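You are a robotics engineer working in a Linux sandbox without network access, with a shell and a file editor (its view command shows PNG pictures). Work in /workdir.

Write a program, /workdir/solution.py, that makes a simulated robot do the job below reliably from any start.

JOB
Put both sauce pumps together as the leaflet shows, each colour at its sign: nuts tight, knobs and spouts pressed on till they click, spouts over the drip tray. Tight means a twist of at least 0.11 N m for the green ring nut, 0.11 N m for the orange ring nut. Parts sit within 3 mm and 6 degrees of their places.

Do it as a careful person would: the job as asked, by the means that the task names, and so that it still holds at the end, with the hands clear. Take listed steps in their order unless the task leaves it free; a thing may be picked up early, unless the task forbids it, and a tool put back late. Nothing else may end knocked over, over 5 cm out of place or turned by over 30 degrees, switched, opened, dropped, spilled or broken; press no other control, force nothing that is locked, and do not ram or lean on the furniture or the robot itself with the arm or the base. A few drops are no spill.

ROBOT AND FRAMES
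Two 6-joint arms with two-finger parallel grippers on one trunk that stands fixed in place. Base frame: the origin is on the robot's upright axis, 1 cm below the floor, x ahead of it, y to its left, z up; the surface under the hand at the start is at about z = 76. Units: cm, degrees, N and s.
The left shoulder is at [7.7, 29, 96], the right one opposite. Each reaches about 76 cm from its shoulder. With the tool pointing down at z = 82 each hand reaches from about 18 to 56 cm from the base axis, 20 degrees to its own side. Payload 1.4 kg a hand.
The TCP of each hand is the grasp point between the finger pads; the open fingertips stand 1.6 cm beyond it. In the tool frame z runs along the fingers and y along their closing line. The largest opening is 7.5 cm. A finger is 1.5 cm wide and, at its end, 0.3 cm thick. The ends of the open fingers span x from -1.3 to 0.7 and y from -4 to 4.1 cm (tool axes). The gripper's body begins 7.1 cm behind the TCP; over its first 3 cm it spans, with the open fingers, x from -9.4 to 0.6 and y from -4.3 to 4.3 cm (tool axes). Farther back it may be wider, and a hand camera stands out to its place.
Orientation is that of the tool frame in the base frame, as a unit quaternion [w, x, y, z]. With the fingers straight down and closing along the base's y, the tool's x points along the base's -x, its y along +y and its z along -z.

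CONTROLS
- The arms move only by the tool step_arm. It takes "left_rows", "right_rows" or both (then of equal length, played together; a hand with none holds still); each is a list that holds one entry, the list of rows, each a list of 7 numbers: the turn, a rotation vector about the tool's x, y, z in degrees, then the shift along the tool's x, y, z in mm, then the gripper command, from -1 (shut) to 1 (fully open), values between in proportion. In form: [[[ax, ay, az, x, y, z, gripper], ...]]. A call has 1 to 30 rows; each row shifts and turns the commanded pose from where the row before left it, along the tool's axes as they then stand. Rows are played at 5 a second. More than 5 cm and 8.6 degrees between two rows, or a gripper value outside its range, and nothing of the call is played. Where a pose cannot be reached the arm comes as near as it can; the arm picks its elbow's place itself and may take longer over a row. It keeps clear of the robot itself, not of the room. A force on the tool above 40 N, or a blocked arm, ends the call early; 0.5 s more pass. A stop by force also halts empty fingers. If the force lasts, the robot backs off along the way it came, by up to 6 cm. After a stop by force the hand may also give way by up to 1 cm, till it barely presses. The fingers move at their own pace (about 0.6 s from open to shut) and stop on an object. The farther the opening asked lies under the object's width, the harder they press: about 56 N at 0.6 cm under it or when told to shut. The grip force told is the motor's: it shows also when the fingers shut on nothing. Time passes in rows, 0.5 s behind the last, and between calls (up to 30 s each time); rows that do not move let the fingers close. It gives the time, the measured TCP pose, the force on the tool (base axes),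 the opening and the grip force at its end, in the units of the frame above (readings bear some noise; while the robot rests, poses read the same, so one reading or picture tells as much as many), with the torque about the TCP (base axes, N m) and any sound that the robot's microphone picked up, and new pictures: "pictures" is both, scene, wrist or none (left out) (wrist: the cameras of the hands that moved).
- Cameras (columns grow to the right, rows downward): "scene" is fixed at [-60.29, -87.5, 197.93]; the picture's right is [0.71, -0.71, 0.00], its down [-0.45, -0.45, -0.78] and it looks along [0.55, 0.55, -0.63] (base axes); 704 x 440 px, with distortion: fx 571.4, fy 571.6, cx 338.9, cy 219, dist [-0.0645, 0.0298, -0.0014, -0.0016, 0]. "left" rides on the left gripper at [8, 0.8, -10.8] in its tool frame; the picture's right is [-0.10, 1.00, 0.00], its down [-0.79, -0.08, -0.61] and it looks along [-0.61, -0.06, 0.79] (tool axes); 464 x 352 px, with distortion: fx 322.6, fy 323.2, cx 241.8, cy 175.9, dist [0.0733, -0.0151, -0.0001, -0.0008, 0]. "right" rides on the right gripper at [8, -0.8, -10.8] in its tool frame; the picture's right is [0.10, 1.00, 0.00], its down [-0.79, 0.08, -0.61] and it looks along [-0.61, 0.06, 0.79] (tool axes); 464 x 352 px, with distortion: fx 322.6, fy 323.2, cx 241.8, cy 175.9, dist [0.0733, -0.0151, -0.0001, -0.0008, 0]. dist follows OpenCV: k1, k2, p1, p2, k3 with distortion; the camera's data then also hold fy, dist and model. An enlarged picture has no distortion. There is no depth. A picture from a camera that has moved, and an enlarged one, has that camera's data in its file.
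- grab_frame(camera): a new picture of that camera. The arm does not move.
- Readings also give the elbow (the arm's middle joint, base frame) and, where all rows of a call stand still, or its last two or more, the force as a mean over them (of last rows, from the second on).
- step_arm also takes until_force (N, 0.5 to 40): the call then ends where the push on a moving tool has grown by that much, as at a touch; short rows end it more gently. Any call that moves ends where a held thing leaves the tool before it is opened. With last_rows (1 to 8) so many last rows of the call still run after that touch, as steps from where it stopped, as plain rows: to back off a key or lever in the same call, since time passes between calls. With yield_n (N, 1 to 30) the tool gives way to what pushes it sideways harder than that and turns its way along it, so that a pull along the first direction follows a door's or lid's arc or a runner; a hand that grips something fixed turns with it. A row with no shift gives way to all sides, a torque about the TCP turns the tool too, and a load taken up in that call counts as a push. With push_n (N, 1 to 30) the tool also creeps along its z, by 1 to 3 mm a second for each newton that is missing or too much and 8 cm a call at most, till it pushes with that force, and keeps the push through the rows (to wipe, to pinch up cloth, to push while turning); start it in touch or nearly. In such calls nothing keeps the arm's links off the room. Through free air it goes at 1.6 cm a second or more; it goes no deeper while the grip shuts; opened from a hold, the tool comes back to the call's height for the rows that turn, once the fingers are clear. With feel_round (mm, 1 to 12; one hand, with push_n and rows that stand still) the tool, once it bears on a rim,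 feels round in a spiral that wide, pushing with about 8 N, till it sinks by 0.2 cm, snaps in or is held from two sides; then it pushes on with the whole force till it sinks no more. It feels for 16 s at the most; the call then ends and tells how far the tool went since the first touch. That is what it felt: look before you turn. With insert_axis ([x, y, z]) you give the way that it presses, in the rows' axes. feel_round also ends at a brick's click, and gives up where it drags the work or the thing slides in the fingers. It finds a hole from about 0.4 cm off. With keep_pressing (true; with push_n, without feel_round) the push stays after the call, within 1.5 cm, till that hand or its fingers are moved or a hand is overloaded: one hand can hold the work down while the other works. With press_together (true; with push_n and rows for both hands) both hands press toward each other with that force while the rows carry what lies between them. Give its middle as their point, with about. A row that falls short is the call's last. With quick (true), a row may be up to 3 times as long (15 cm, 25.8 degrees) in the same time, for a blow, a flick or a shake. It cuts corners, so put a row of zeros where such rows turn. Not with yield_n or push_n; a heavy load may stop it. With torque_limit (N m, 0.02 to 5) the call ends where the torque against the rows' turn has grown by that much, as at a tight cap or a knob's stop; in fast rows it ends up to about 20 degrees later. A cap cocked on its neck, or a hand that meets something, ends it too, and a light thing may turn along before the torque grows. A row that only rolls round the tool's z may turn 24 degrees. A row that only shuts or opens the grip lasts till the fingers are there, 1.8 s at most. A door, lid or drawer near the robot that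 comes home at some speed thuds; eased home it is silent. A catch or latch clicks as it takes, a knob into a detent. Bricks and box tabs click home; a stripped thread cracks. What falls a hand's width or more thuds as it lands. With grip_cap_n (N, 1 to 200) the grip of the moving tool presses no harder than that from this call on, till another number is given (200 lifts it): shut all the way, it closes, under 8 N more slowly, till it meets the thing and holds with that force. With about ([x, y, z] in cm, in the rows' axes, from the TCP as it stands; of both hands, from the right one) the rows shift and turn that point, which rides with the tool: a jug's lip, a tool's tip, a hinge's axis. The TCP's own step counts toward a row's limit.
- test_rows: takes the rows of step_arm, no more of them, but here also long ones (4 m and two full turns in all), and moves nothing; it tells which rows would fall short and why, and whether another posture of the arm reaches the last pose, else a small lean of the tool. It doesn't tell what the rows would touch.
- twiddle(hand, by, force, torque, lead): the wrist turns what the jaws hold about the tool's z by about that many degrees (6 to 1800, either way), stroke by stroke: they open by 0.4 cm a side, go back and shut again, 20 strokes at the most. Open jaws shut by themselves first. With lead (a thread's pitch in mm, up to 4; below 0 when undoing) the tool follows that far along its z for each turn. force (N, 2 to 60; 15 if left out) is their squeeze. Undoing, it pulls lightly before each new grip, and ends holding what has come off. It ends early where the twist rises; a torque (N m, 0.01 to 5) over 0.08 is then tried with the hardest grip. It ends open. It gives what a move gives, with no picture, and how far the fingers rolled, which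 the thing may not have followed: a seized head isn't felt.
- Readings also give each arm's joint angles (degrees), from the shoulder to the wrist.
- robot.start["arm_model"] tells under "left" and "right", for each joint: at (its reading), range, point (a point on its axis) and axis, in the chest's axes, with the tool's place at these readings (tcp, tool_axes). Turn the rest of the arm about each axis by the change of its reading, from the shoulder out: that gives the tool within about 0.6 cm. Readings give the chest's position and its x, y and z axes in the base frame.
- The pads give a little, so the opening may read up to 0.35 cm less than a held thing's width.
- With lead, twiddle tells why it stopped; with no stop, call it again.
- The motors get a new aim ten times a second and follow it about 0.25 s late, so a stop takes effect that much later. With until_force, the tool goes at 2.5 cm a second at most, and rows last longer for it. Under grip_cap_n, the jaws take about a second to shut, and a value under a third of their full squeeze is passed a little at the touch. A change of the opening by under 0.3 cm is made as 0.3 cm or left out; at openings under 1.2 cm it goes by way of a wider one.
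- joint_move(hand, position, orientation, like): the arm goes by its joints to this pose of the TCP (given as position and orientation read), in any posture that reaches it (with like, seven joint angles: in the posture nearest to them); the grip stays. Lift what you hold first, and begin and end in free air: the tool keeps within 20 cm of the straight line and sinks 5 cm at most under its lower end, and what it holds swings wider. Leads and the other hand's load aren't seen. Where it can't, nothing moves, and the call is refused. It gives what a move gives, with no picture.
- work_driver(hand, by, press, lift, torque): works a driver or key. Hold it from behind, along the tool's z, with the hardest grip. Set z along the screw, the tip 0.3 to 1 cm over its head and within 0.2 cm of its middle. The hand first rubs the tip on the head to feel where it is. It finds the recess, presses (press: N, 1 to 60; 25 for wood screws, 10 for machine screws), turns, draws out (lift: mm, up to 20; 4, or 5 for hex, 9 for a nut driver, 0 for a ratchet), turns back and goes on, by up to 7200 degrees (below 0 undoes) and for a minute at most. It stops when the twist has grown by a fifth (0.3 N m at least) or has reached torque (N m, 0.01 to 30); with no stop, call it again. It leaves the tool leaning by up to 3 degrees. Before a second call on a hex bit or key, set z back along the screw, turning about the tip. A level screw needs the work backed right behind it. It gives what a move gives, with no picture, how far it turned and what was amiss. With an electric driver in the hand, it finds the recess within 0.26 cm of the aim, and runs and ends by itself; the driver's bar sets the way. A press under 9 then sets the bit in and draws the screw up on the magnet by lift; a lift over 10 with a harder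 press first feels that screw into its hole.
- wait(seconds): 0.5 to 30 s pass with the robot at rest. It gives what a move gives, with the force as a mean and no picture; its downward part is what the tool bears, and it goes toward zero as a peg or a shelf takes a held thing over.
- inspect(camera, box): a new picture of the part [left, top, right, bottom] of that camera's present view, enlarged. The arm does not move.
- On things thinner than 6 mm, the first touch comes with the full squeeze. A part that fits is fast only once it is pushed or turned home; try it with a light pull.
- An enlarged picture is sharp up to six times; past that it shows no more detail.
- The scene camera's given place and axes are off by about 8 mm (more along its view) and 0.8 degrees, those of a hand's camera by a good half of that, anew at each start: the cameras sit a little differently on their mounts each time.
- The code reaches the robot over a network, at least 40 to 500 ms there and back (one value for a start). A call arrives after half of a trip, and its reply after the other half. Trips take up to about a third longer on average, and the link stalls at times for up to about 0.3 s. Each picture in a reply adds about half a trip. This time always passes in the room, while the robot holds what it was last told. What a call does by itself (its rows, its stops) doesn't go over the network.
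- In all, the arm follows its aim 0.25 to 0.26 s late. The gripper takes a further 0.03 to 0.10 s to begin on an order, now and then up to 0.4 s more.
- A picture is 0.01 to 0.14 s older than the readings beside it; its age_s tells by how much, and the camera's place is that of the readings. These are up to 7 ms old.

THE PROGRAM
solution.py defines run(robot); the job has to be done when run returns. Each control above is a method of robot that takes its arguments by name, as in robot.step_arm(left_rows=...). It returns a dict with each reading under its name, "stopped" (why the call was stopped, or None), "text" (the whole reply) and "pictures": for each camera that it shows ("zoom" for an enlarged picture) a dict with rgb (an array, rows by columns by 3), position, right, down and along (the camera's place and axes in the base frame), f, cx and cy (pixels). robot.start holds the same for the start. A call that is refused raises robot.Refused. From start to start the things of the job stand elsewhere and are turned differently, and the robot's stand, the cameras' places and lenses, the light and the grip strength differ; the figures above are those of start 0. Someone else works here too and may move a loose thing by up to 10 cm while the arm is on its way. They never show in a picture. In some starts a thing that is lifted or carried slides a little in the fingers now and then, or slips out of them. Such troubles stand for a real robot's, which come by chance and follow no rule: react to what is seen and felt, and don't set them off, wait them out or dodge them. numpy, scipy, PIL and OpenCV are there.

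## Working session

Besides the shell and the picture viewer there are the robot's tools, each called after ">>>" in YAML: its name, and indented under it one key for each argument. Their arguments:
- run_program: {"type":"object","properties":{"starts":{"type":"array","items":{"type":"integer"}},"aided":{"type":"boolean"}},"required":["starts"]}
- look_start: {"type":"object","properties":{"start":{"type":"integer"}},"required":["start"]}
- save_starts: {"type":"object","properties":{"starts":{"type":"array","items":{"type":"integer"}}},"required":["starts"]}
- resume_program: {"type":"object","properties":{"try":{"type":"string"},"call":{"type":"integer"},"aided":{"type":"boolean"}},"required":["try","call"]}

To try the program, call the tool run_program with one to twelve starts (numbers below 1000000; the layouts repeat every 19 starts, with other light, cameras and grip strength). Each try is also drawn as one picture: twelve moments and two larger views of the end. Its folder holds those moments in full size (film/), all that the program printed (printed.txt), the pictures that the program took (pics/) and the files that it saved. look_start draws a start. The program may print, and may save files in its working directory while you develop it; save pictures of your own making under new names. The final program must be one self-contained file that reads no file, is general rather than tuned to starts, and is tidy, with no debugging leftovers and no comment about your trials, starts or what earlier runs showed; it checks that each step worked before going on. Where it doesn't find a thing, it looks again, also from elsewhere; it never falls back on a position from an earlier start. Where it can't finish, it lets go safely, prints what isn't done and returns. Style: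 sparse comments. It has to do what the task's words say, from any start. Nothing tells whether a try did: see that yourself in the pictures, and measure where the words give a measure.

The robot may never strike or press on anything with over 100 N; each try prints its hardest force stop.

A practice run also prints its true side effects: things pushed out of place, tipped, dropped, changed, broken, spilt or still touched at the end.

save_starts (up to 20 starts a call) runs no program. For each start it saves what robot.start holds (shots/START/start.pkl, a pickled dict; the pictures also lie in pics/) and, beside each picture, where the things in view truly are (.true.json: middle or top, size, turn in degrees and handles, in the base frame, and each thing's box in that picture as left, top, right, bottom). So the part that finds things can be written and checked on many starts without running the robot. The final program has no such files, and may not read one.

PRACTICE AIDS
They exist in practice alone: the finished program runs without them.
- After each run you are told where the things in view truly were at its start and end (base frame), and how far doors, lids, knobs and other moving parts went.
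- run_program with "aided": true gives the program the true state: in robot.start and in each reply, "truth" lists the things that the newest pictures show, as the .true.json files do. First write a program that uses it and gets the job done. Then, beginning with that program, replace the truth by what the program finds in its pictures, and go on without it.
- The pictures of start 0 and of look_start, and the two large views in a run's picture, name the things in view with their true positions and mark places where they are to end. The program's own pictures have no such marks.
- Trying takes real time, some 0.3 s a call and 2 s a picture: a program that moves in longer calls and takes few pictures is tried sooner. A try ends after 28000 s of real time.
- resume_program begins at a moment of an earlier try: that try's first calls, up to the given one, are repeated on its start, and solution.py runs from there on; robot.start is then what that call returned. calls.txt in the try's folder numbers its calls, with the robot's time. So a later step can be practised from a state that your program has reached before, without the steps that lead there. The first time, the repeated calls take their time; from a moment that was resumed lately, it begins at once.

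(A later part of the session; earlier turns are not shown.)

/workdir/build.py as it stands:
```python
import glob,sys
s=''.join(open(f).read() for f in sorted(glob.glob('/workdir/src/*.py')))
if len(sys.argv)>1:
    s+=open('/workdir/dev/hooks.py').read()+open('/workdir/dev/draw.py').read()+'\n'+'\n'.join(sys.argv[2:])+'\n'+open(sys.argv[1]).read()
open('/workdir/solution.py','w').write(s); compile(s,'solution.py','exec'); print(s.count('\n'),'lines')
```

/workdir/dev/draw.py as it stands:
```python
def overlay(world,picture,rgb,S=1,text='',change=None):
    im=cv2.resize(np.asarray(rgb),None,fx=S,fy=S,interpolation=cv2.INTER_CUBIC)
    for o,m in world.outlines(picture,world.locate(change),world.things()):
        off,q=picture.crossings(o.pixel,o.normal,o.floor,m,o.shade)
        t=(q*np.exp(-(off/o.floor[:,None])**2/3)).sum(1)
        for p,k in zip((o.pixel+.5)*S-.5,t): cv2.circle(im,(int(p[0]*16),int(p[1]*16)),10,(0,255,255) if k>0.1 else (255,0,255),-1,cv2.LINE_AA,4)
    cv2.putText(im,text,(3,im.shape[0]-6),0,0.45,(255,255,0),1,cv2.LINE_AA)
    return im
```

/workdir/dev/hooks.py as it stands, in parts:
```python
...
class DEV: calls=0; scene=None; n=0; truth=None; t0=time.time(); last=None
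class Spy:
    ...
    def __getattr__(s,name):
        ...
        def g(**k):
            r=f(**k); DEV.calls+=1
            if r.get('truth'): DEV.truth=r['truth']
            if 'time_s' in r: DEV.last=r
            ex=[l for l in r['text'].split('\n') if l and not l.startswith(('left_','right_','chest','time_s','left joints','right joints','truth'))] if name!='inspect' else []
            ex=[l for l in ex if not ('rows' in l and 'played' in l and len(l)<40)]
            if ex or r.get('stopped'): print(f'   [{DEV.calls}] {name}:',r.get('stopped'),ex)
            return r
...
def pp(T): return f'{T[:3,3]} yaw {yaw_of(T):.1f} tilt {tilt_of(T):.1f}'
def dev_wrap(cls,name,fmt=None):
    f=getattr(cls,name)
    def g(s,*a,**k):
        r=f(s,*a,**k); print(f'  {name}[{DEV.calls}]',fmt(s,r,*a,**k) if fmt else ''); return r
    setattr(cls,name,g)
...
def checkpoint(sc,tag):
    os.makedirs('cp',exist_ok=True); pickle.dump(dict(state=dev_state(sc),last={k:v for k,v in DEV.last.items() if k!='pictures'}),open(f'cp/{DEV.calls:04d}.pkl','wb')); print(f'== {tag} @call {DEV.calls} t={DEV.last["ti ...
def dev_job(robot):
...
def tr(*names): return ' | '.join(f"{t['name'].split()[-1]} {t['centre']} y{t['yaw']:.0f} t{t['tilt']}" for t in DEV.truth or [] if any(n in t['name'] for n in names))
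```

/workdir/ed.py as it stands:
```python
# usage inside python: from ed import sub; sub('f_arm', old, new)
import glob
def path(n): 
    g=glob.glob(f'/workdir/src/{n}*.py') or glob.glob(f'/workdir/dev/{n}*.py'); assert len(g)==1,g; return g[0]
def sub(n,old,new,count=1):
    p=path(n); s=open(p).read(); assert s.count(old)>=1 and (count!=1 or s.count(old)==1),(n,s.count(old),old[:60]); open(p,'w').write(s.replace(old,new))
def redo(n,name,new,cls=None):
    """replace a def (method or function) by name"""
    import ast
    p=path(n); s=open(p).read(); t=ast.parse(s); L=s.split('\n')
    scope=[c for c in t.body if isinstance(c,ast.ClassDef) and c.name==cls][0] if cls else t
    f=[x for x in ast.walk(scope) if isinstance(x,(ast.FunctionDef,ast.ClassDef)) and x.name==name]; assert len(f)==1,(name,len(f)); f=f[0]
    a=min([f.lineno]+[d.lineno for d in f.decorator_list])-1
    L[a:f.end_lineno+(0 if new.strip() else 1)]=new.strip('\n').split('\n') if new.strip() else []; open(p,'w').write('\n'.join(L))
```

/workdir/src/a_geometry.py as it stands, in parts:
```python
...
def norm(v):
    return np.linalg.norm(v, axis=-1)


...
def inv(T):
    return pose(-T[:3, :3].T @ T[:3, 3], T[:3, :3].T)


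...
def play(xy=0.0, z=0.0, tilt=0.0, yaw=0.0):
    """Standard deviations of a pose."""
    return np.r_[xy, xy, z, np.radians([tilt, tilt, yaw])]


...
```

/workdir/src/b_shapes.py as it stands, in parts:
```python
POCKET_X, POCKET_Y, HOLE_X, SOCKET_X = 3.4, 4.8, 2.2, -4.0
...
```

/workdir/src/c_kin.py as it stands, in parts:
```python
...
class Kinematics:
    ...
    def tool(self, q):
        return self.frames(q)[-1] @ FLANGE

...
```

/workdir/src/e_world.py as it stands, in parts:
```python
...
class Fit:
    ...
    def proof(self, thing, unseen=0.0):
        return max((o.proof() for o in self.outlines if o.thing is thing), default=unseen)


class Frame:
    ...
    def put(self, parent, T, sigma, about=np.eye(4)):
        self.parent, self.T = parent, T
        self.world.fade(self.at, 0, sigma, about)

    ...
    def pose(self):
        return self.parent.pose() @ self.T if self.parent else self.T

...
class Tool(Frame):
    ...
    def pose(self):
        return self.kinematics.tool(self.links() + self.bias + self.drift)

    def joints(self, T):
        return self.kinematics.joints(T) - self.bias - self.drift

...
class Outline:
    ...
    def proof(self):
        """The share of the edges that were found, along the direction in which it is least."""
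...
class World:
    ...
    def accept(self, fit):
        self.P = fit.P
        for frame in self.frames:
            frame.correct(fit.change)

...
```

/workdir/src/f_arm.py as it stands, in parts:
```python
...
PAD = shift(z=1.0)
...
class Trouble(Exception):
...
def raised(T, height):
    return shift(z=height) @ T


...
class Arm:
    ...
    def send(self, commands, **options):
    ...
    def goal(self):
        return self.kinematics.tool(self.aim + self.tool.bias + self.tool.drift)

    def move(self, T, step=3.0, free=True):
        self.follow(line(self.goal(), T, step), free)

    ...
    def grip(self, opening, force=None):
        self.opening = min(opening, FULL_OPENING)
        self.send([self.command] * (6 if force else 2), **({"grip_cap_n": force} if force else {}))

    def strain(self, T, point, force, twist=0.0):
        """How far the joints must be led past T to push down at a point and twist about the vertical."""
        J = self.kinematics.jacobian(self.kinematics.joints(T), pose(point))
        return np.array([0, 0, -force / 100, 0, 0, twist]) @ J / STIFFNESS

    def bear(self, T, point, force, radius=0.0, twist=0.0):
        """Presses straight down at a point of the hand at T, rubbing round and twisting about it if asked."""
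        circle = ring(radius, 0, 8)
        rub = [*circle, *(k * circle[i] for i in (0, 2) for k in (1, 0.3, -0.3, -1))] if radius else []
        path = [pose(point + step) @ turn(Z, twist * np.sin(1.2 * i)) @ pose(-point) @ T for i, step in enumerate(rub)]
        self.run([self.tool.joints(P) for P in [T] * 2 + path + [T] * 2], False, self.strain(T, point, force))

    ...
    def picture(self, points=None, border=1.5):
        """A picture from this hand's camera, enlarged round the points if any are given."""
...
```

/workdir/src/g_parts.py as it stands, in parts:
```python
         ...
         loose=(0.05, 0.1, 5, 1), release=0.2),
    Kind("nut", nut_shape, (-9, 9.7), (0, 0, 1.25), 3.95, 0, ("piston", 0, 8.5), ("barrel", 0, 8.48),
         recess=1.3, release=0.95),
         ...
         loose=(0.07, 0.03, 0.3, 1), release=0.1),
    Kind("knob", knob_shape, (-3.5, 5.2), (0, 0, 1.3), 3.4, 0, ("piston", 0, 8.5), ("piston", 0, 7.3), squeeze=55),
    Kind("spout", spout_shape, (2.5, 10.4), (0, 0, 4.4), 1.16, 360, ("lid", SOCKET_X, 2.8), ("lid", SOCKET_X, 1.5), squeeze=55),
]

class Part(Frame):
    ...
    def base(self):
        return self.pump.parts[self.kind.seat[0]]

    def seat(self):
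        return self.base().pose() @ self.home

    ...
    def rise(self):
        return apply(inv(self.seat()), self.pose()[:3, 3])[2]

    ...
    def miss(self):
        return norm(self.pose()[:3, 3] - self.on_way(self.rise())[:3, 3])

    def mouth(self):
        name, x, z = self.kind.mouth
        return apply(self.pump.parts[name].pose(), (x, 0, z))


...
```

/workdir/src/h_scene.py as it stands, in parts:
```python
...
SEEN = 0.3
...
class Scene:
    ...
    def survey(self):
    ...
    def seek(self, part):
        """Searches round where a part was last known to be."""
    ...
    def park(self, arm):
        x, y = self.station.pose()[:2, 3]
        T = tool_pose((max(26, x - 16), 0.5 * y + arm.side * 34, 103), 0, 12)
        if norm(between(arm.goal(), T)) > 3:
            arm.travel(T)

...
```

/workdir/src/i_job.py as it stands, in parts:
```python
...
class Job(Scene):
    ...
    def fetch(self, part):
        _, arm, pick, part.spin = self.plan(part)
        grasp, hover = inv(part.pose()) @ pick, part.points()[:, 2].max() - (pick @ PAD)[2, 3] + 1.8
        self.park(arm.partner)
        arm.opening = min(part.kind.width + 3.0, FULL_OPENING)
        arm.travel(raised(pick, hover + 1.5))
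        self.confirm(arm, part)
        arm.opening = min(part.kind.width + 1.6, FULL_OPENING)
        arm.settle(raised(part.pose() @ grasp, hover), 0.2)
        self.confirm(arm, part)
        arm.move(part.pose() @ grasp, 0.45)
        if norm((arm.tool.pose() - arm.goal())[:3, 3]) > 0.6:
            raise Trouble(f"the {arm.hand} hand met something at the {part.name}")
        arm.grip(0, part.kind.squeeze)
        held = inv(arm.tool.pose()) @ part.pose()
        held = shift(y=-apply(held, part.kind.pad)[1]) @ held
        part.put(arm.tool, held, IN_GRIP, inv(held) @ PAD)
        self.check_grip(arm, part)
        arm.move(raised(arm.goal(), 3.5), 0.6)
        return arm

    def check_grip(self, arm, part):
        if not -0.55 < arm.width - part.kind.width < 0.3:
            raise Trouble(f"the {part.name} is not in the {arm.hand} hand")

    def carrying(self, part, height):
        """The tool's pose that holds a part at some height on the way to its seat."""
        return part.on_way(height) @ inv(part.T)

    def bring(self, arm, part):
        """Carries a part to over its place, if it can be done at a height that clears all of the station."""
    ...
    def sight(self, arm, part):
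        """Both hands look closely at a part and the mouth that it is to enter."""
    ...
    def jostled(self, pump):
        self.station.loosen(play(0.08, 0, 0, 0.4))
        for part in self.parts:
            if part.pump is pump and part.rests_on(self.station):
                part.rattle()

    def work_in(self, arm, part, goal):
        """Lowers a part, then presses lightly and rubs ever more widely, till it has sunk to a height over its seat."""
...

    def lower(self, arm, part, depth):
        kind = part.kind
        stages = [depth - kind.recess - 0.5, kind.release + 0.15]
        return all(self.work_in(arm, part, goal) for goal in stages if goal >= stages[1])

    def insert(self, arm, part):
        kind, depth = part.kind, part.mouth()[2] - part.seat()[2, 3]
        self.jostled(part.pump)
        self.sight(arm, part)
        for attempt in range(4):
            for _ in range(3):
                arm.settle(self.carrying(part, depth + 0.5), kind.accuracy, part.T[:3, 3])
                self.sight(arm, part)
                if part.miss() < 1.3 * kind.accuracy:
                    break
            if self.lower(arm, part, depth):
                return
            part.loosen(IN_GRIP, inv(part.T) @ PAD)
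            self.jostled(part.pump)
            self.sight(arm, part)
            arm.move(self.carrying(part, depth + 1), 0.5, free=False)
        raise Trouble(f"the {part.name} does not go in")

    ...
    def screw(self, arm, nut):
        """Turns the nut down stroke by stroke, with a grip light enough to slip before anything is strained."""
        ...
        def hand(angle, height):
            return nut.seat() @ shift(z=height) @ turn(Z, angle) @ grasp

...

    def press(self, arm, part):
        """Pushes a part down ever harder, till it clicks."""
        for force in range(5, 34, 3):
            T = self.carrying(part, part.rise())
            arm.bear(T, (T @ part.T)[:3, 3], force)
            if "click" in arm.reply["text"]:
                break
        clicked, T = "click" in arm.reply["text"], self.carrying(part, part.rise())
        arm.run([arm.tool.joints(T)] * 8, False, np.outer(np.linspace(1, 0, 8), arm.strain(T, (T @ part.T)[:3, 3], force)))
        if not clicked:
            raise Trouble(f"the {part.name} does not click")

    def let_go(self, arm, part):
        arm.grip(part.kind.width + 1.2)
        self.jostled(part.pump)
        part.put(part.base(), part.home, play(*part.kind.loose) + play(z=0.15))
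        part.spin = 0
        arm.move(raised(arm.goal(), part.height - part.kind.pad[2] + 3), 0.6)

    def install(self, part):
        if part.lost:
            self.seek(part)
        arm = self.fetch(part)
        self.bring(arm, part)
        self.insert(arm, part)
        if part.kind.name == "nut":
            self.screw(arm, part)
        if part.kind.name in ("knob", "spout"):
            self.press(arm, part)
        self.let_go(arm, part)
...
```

```bash
cd /workdir && cat > e.py <<'E'
from ed import *
sub('g_parts','("piston", 0, 7.3), squeeze=55),','("piston", 0, 7.3),\n         release=0.4, squeeze=55),')
sub('g_parts','("lid", SOCKET_X, 1.5), squeeze=55),','("lid", SOCKET_X, 1.5),\n         loose=(0.03, 0.03, 0.5, 3), release=0.4, squeeze=55),')
sub('g_parts','("barrel", 0, 8.48)','("barrel", 0, 8.53)')
redo('i_job','press','''
    def press(self, arm, part):
        """Pushes a part down ever harder, till it clicks, and eases off."""
        T = self.carrying(part, 0)
        foot = (T @ part.T)[:3, 3]
        for force in range(4, 44, 2):
            arm.bear(T, foot, force)
            clicked = "snap" in arm.reply["text"] or "click" in arm.reply["text"]
            if clicked or norm(arm.force) > 33:
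                break
        arm.run([arm.tool.joints(T)] * 8, False, np.outer(np.linspace(1, 0, 8), arm.strain(T, foot, force)))
        return clicked
''')
redo('i_job','lower','''
    def lower(self, arm, part, depth):
        kind = part.kind
        stages = [depth - kind.recess - 0.5, kind.release + 0.15]
        entered = all(self.work_in(arm, part, goal) for goal in stages if goal >= stages[1])
        return entered and (kind.name not in ("knob", "spout") or self.press(arm, part))
''')
sub('i_job','''                self.sight(arm, part)
                if part.miss()''','''                self.check_grip(arm, part)
                self.sight(arm, part)
                if part.miss()''')
redo('i_job','let_go','''
    def let_go(self, arm, part):
        self.check_grip(arm, part)
        arm.grip(part.kind.width + 1.2)
        self.jostled(part.pump)
        part.put(part.base(), part.home, play(*part.kind.loose) + play(z=0.15))
        part.spin = 0
        arm.move(raised(arm.goal(), max(part.mouth()[2], part.points()[:, 2].max()) - (arm.goal() @ PAD)[2, 3] + 3), 0.6)

    def check_seat(self, arm, part):
        if part.kind.name not in ("ball", "spring"):
            points = part.points()
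            fit = self.world.fit([hand.picture(points[points[:, 2] > points[:, 2].max() - 5], 2.5) for hand in self.arms])
            self.world.accept(fit)
            if fit.proof(part) < SEEN or abs(part.rise()) > 0.27:
                raise Trouble(f"the {part.name} is not in its place")
''')
redo('i_job','install','''
    def attempt(self, part):
        if part.lost:
            self.seek(part)
        arm = next((arm for arm in self.arms if part.parent is arm.tool), None) or self.fetch(part)
        self.bring(arm, part)
        self.insert(arm, part)
        if part.kind.name == "nut":
            self.screw(arm, part)
        self.let_go(arm, part)
        self.check_seat(arm, part)

    def install(self, part):
        for left in range(3, -1, -1):
            try:
                return self.attempt(part)
            except Trouble as trouble:
                print(f"Trouble: {trouble}.")
                if not left or not part.lost:
                    raise
''')
sub('f_arm','''        self.send([self.command] * (6 if force else 2), **({"grip_cap_n": force} if force else {}))''','''        self.send([self.command] * (6 if force else 3), **({"grip_cap_n": force} if force else {}))''')
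sub('hooks',"def tr(","dev_wrap(Job,'check_seat',lambda s,r,arm,p:f'{p.name} {pp(inv(p.seat())@p.pose())}')\ndev_wrap(Job,'press',lambda s,r,arm,p:f'{r}')\ndef tr(")
sub('hooks',"            if 'time_s' in r: DEV.last=r\n","            if 'time_s' in r: DEV.last=r\n            if name=='step_arm' and max(r['left_wrist_torque'][2],r['right_wrist_torque'][2])>0.17: print('   twist',r['left_wrist_torque'][2],r['right_wrist_torque'][2])\n")
E
python3 e.py; cat > dev/x_first.py <<'E'
def run(robot):
    try:
        sc=dev_job(robot)
        if 'FROM' not in globals(): sc.survey()
        exec(globals().get('PRE',''))
        for part in sc.parts[A:B]:
            checkpoint(sc,part.name); sc.install(part)
        checkpoint(sc,'end')
        for arm in sc.arms: sc.park(arm)
    except Exception: traceback.print_exc(file=sys.stdout)
    print('real',time.time()-DEV.t0); print(' '*3000)
E
python3 build.py dev/x_first.py 'A,B=0,20'; df -h /workdir | tail -1; du -sh runs
```

```text
1678 lines
/dev/vda        252G  2.5G   79G   4% /
1.1G	runs
```

>>> run_program:
  starts: [2,3,4,5,6,7]
  aided: true

```text
start 2: the program ran to its end; ended at 562 s after 267 calls; force stops 0; side effects: pumps right tray is still touched; picture: runs/026_start2/film.png
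truly, at the start (base frame, cm): sauce station middle [47.4, 1.0, 77.1], turned -83.0 degrees; sauce jar middle [54.7, 19.8, 79.6], turned -83.0 degrees; green jar lid middle [53.4, 30.2, 76.7], turned -83.0 degrees; green pump barrel middle [38.3, 14.7, 80.2], turned -146.0 degrees; valve ball middle [34.3, 4.9, 75.6], turned 138.0 degrees; pump spring middle [33.5, 20.2, 77.3], turned -83.0 degrees; green piston middle [42.2, 23.1, 79.6], turned -83.0 degrees; portion collar middle [32.8, 25.7, 76.1], turned -83.0 degrees; sauce jar middle [60.6, -14.9, 79.6], turned -83.0 degrees; orange jar lid middle [61.8, -25.3, 76.7], turned -83.0 degrees; orange pump barrel middle [44.7, -12.5, 80.2], turned -95.0 degrees; valve ball middle [39.4, -14.9, 76.1], turned -83.0 degrees; pump spring middle [40.1, -20.4, 77.3], turned -83.0 degrees; orange piston middle [49.3, -21.1, 79.6], turned -83.0 degrees; portion collar middle [40.8, -25.8, 76.1], turned -83.0 degrees; green ring nut middle [32.1, 31.6, 76.2], turned -83.0 degrees
truly, at the end (base frame, cm): sauce station middle [47.4, 1.0, 77.1], turned -83.0 degrees; sauce jar middle [50.2, 6.3, 79.9], turned -83.0 degrees; green jar lid middle [50.2, 6.3, 84.8], turned -83.0 degrees; green pump barrel middle [52.4, 6.6, 82.0], turned -174.0 degrees; valve ball middle [52.4, 6.6, 78.4], turned 156.0 degrees; pump spring middle [33.5, 20.2, 77.3], turned -83.0 degrees; green piston middle [42.2, 23.1, 79.6], turned -83.0 degrees; portion collar middle [32.8, 25.7, 76.1], turned -83.0 degrees; sauce jar middle [51.3, -3.4, 79.9], turned -83.0 degrees; orange jar lid middle [51.2, -3.5, 84.8], turned -83.0 degrees; orange pump barrel middle [53.4, -3.2, 82.0], turned -82.0 degrees; valve ball middle [39.4, -14.9, 76.1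], turned -83.0 degrees; pump spring middle [40.1, -20.3, 77.3], turned -83.0 degrees; orange piston middle [49.2, -21.0, 79.6], turned -83.0 degrees; portion collar middle [40.7, -25.7, 76.1], turned -83.0 degrees; green ring nut middle [32.1, 31.6, 76.2], turned -83.0 degrees

start 3: the program ran to its end; ended at 183 s after 78 calls; force stops 0; side effects: none; picture: runs/026_start3/film.png
truly, at the start (base frame, cm): sauce station middle [38.2, 17.4, 77.4], turned -88.0 degrees; sauce jar middle [42.3, 35.5, 79.8], turned -85.0 degrees; green jar lid middle [41.3, 46.0, 77.0], turned -85.0 degrees; green pump barrel middle [22.0, 17.9, 79.9], turned 86.0 degrees; pump spring middle [21.1, 36.6, 77.6], turned -85.0 degrees; green piston middle [29.9, 39.2, 79.8], turned -85.0 degrees; portion collar middle [20.6, 42.0, 76.4], turned -85.0 degrees; sauce jar middle [45.5, 0.3, 79.8], turned -85.0 degrees; orange jar lid middle [46.5, -10.2, 77.0], turned -85.0 degrees; orange pump barrel middle [33.4, 1.1, 80.4], turned -85.0 degrees; valve ball middle [26.1, -1.0, 76.4], turned 118.0 degrees; pump spring middle [24.9, -4.7, 77.6], turned -85.0 degrees; orange piston middle [34.0, -5.6, 79.8], turned -85.0 degrees; portion collar middle [25.4, -10.1, 76.4], turned -85.0 degrees; green ring nut middle [20.0, 48.0, 76.4], turned -85.0 degrees; green pump knob middle [25.9, 44.0, 76.8], turned -85.0 degrees
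truly, at the end (base frame, cm): sauce station middle [38.2, 17.4, 77.4], turned -88.0 degrees; sauce jar middle [42.3, 35.5, 79.8], turned -85.0 degrees; green jar lid middle [41.3, 46.0, 77.0], turned -85.0 degrees; green pump barrel middle [22.0, 17.9, 79.9], turned 86.0 degrees; valve ball middle [23.1, 28.3, 76.4], turned -108.0 degrees; pump spring middle [21.1, 36.6, 77.6], turned -85.0 degrees; green piston middle [29.9, 39.2, 79.8], turned -85.0 degrees; portion collar middle [20.6, 42.0, 76.4], turned -85.0 degrees; sauce jar middle [45.5, 0.3, 79.8], turned -85.0 degrees; orange jar lid middle [46.5, -10.2, 77.0], turned -85.0 degrees; orange pump barrel middle [33.4, 1.1, 80.4], turned -85.0 degrees; valve ball middle [26.1, -1.0, 76.4], turned 118.0 degrees; orange piston middle [34.0, -5.6, 79.8], turned -85.0 degrees; green ring nut middle [20.0, 48.0, 76.4], turned -85.0 degrees; green pump knob middle [25.9, 44.0, 76.8], turned -85.0 degrees; green spout middle [28.8, 49.5, 78.8], turned -85.0 degrees

start 4: the program ran to its end; ended at 351 s after 166 calls; force stops 0; side effects: none; picture: runs/026_start4/film.png
truly, at the start (base frame, cm): sauce station middle [51.0, 15.2, 76.9], turned -86.0 degrees; sauce jar middle [59.4, 33.5, 79.4], turned -86.0 degrees; green jar lid middle [58.7, 44.0, 76.5], turned -86.0 degrees; green pump barrel middle [47.5, 30.7, 80.0], turned -86.0 degrees; valve ball middle [39.3, 27.9, 75.9], turned 171.0 degrees; pump spring middle [38.2, 35.2, 77.1], turned -86.0 degrees; green piston middle [47.1, 37.5, 79.4], turned -86.0 degrees; portion collar middle [37.9, 40.7, 75.9], turned -86.0 degrees; sauce jar middle [61.6, -1.8, 79.4], turned -86.0 degrees; orange jar lid middle [62.2,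 -12.3, 76.5], turned -86.0 degrees; orange pump barrel middle [49.4, -0.6, 80.0], turned -86.0 degrees; valve ball middle [37.7, 17.3, 75.4], turned 80.0 degrees; pump spring middle [40.8, -6.1, 77.1], turned -86.0 degrees; orange piston middle [49.9, -7.4, 79.4], turned -86.0 degrees; portion collar middle [41.1, -11.6, 75.9], turned -86.0 degrees; green ring nut middle [37.5, 46.7, 76.0], turned -86.0 degrees
truly, at the end (base frame, cm): sauce station middle [51.0, 15.2, 76.9], turned -86.0 degrees; sauce jar middle [54.1, 20.2, 79.7], turned -87.0 degrees; green jar lid middle [54.2, 20.2, 84.6], turned -87.0 degrees; green pump barrel middle [47.5, 30.7, 80.0], turned -86.0 degrees; valve ball middle [39.3, 27.9, 75.9], turned 171.0 degrees; pump spring middle [38.2, 35.2, 77.1], turned -86.0 degrees; green piston middle [47.1, 37.5, 79.4], turned -86.0 degrees; portion collar middle [37.9, 40.7, 75.9], turned -86.0 degrees; sauce jar middle [54.7, 10.7, 79.7], turned -87.0 degrees; orange jar lid middle [62.2, -12.3, 76.5], turned -86.0 degrees; orange pump barrel middle [49.4, -0.6, 80.0], turned -86.0 degrees; valve ball middle [37.7, 17.3, 75.4], turned 80.0 degrees; pump spring middle [40.8, -6.1, 77.1], turned -86.0 degrees; orange piston middle [49.9, -7.4, 79.4], turned -86.0 degrees; green ring nut middle [37.5, 46.7, 76.0], turned -86.0 degrees; green pump knob middle [43.3, 42.5, 76.4], turned -86.0 degrees

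start 5: the program ran to its end; ended at 133 s after 55 calls; force stops 0; side effects: none; picture: runs/026_start5/film.png
truly, at the start (base frame, cm): sauce station middle [55.3, -2.0, 76.6], turned -95.0 degrees; sauce jar middle [65.3, 14.9, 79.0], turned -96.0 degrees; green jar lid middle [66.5, 25.3, 76.2], turned -96.0 degrees; green pump barrel middle [47.1, 13.3, 79.6], turned 31.0 degrees; valve ball middle [59.9, 10.3, 75.6], turned 86.0 degrees; pump spring middle [44.8, 20.1, 76.8], turned -96.0 degrees; green piston middle [53.9, 21.0, 79.0], turned -96.0 degrees; portion collar middle [45.4, 25.6, 75.6], turned -96.0 degrees; sauce jar middle [63.1, -20.5, 79.0], turned -95.0 degrees; orange jar lid middle [62.1, -30.9, 76.2], turned -95.0 degrees; orange pump barrel middle [51.3, -17.4, 79.6], turned -95.0 degrees; valve ball middle [42.4, -16.0, 75.6], turned -95.0 degrees; pump spring middle [41.9, -21.5, 76.8], turned -95.0 degrees; orange piston middle [50.7, -24.1, 79.0], turned -95.0 degrees; portion collar middle [41.4, -27.0, 75.6], turned -95.0 degrees; green ring nut middle [46.0, 31.6, 75.6], turned -96.0 degrees
truly, at the end (base frame, cm): sauce station middle [55.3, -2.0, 76.6], turned -95.0 degrees; sauce jar middle [65.3, 14.9, 79.0], turned -96.0 degrees; green jar lid middle [66.5, 25.3, 76.2], turned -96.0 degrees; green pump barrel middle [47.1, 13.3, 79.6], turned 31.0 degrees; valve ball middle [59.9, 10.3, 75.6], turned 86.0 degrees; pump spring middle [44.8, 20.1, 76.8], turned -96.0 degrees; green piston middle [53.9, 21.0, 79.0], turned -96.0 degrees; portion collar middle [45.4, 25.6, 75.6], turned -96.0 degrees; sauce jar middle [63.1, -20.5, 79.0], turned -95.0 degrees; orange jar lid middle [62.1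, -30.9, 76.2], turned -95.0 degrees; orange pump barrel middle [51.3, -17.4, 79.6], turned -95.0 degrees; valve ball middle [42.4, -16.0, 75.6], turned -95.0 degrees; pump spring middle [41.9, -21.5, 76.8], turned -95.0 degrees; orange piston middle [50.7, -24.1, 79.0], turned -95.0 degrees; green ring nut middle [46.0, 31.6, 75.6], turned -96.0 degrees; green pump knob middle [51.0, 26.5, 76.0], turned -96.0 degrees

start 6: the program ran to its end; ended at 2092 s after 975 calls; force stops 0; side effects: none; picture: runs/026_start6/film.png
truly, at the start (base frame, cm): sauce station middle [47.3, -6.0, 77.6], turned -97.0 degrees; sauce jar middle [58.8, 10.4, 80.1], turned -97.0 degrees; green jar lid middle [60.1, 20.8, 77.2], turned -97.0 degrees; green pump barrel middle [46.7, 9.8, 80.7], turned -97.0 degrees; valve ball middle [35.0, -3.1, 76.1], turned 137.0 degrees; pump spring middle [38.3, 15.9, 77.8], turned -97.0 degrees; green piston middle [47.5, 16.6, 80.1], turned -97.0 degrees; portion collar middle [39.0, 21.3, 76.6], turned -97.0 degrees; sauce jar middle [54.7, -24.7, 80.1], turned -97.0 degrees; orange jar lid middle [53.4, -35.2, 77.2], turned -97.0 degrees; orange pump barrel middle [43.0, -21.3, 80.7], turned -97.0 degrees; valve ball middle [37.0, -21.8, 76.6], turned -66.0 degrees; pump spring middle [33.4, -25.2, 77.8], turned -97.0 degrees; orange piston middle [42.2, -28.1, 80.1], turned -97.0 degrees; portion collar middle [32.8, -30.7, 76.6], turned -97.0 degrees; green ring nut middle [39.7, 27.3, 76.7], turned -97.0 degrees
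truly, at the end (base frame, cm): sauce station middle [47.3, -6.0, 77.6], turned -97.0 degrees; sauce jar middle [51.2, -1.7, 80.4], turned -98.0 degrees; green jar lid middle [51.3, -1.6, 85.3], turned -97.0 degrees; green pump barrel middle [53.4, -1.8, 82.5], turned -98.0 degrees; pump spring middle [53.5, -1.8, 81.9], turned -107.0 degrees; green piston middle [53.5, -1.8, 88.2], turned -112.0 degrees; portion collar middle [53.5, -1.8, 88.6], turned -112.0 degrees; sauce jar middle [50.1, -11.2, 80.4], turned -97.0 degrees; orange jar lid middle [50.1, -11.2, 85.3], turned -98.0 degrees; orange pump barrel middle [52.3, -11.5, 82.5], turned -100.0 degrees; orange piston middle [52.3, -11.4, 88.2], turned -93.0 degrees; portion collar middle [52.3, -11.4, 88.6], turned -70.0 degrees; green ring nut middle [53.4, -1.8, 87.0], turned -128.0 degrees; green pump knob middle [53.5, -1.8, 92.5], turned -128.0 degrees; orange ring nut middle [52.3, -11.5, 87.0], turned -56.0 degrees; orange pump knob middle [52.3, -11.4, 92.5], turned -70.0 degrees

start 7: the program ran to its end; ended at 199 s after 86 calls; force stops 0; side effects: none; picture: runs/026_start7/film.png
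truly, at the start (base frame, cm): sauce station middle [50.7, -3.2, 76.4], turned -94.0 degrees; sauce jar middle [64.2, 13.6, 78.9], turned -97.0 degrees; green jar lid middle [65.5, 24.0, 76.0], turned -97.0 degrees; green pump barrel middle [52.0, 13.1, 79.5], turned -97.0 degrees; valve ball middle [37.6, -5.7, 74.9], turned -75.0 degrees; pump spring middle [43.7, 19.1, 76.6], turned -97.0 degrees; green piston middle [52.9, 19.8, 78.9], turned -97.0 degrees; portion collar middle [44.4, 24.6, 75.4], turned -97.0 degrees; sauce jar middle [60.6, -20.8, 78.9], turned 81.0 degrees; orange jar lid middle [57.9, -33.7, 76.0], turned -98.0 degrees; orange pump barrel middle [44.1, -17.9, 79.5], turned 13.0 degrees; valve ball middle [38.8, -18.0, 75.4], turned -98.0 degrees; pump spring middle [38.1, -23.5, 76.6], turned -98.0 degrees; orange piston middle [46.7, -26.5, 78.9], turned -98.0 degrees; portion collar middle [37.3, -28.9, 75.4], turned -98.0 degrees; green ring nut middle [45.1, 30.5, 75.5], turned -97.0 degrees
truly, at the end (base frame, cm): sauce station middle [50.7, -3.2, 76.4], turned -94.0 degrees; sauce jar middle [64.2, 13.6, 78.9], turned -97.0 degrees; green jar lid middle [65.5, 24.0, 76.0], turned -97.0 degrees; green pump barrel middle [52.0, 13.1, 79.5], turned -97.0 degrees; valve ball middle [37.6, -5.7, 74.9], turned -75.0 degrees; pump spring middle [43.7, 19.1, 76.6], turned -97.0 degrees; green piston middle [52.9, 19.8, 78.9], turned -97.0 degrees; portion collar middle [44.4, 24.6, 75.4], turned -97.0 degrees; sauce jar middle [60.6, -20.8, 78.9], turned 81.0 degrees; orange jar lid middle [57.9, -33.7, 76.0], turned -98.0 degrees; orange pump barrel middle [44.1, -17.9, 79.5], turned 13.0 degrees; valve ball middle [38.8, -18.0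, 75.4], turned -98.0 degrees; pump spring middle [38.1, -23.5, 76.6], turned -98.0 degrees; orange piston middle [46.7, -26.5, 78.9], turned -98.0 degrees; portion collar middle [37.3, -28.9, 75.4], turned -98.0 degrees; green ring nut middle [45.1, 30.5, 75.5], turned -97.0 degrees
```

```bash
cd /workdir && wc -l src/*.py && for s in 2 3 4 5 6 7; do echo "--- $s"; tail -n 12 runs/026_start$s/printed.txt | cut -c1-220; done
```

```text
  244 src/a_geometry.py
  193 src/b_shapes.py
   60 src/c_kin.py
   88 src/d_vision.py
  288 src/e_world.py
  205 src/f_arm.py
   95 src/g_parts.py
  158 src/h_scene.py
  240 src/i_job.py
 1571 total
--- 2
    arm = next((arm for arm in self.arms if part.parent is arm.tool), None) or self.fetch(part)
                                                                               ~~~~~~~~~~^^^^^^
  File "solution.py", line 1401, in fetch
    self.check_grip(arm, part)
    ~~~~~~~~~~~~~~~^^^^^^^^^^^
  File "solution.py", line 1627, in g
    r=f(s,*a,**k); print(f'  {name}[{DEV.calls}]',fmt(s,r,*a,**k) if fmt else ''); return r
  File "solution.py", line 1407, in check_grip
    raise Trouble(f"the {part.name} is not in the {arm.hand} hand")
<run_path>.Trouble: the orange ball is not in the right hand
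real 610.8505308628082
                                                                                                                                                                                                                            
--- 3
Traceback (most recent call last):
  File "solution.py", line 1671, in run
    if 'FROM' not in globals(): sc.survey()
                                ~~~~~~~~~^^
  File "solution.py", line 1274, in survey
    self.seek(part)
    ~~~~~~~~~^^^^^^
  File "solution.py", line 1293, in seek
    raise Trouble(f"the {part.name} was not found")
<run_path>.Trouble: the orange spring was not found
real 183.8960998058319
                                                                                                                                                                                                                            
--- 4
    arm = next((arm for arm in self.arms if part.parent is arm.tool), None) or self.fetch(part)
                                                                               ~~~~~~~~~~^^^^^^
  File "solution.py", line 1385, in fetch
    _, arm, pick, part.spin = self.plan(part)
                              ~~~~~~~~~^^^^^^
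  File "solution.py", line 1627, in g
    r=f(s,*a,**k); print(f'  {name}[{DEV.calls}]',fmt(s,r,*a,**k) if fmt else ''); return r
  File "solution.py", line 1376, in plan
    raise Trouble(f"no way to take the {part.name}")
<run_path>.Trouble: no way to take the orange lid
real 355.14168524742126
                                                                                                                                                                                                                            
--- 5
                              ~~~~~~~~~~^^^^^^
  File "solution.py", line 1567, in install
    return self.attempt(part)
           ~~~~~~~~~~~~^^^^^^
  File "solution.py", line 1556, in attempt
    arm = next((arm for arm in self.arms if part.parent is arm.tool), None) or self.fetch(part)
                                                                               ~~~~~~~~~~^^^^^^
  File "solution.py", line 1396, in fetch
    raise Trouble(f"the {arm.hand} hand met something at the {part.name}")
<run_path>.Trouble: the left hand met something at the green jar
real 117.77498269081116
                                                                                                                                                                                                                            
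--- 6
  press[969] True
  check_grip[969] rise 0.01
  grip[970] right (2.36,) width 2.37 F [-0.3 -0.9  0.6] grip 0.0
  move[971] right err [0.07 0.16 0.09] F [-2.2 -0.4 -0.3] M [-0.02 -0.04 -0.01]
   look 972 l x4.2 lfing:68 gspou:74 otray:64 olid:71 onut:24 ospou:76
   look 973 r x1.6 rfing:72 rfing:73 stat:70 gjar:61 glid:84 gbarr:78 gpist:18 gnut:66 gcoll:74 gknob:75 otray:84 olid:79 obarr:62 opist:40 onut:57 ocoll:73 oknob:77 ospou:77
  check_seat[973] orange spout [-0.01  0.    0.04] yaw -0.2 tilt 0.2
== end @call 973 t=2081 real=3443
  travel[974] left to [ 30.23  30.98 103.  ] err [ 0.4  -0.07 -0.24] q [ 2. -6.  9. 73. -1.  2.]
  travel[975] right to [ 30.23 -37.02 103.  ] err [-0.08 -0.03  0.12] q [-16.  -5.   7.  73.   4. -17.]
real 3449.8167531490326
                                                                                                                                                                                                                            
--- 7
Traceback (most recent call last):
  File "solution.py", line 1671, in run
    if 'FROM' not in globals(): sc.survey()
                                ~~~~~~~~~^^
  File "solution.py", line 1274, in survey
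    self.seek(part)
    ~~~~~~~~~^^^^^^
  File "solution.py", line 1293, in seek
    raise Trouble(f"the {part.name} was not found")
<run_path>.Trouble: the orange spring was not found
real 191.42047715187073
                                                                                                                                                                                                                            
```

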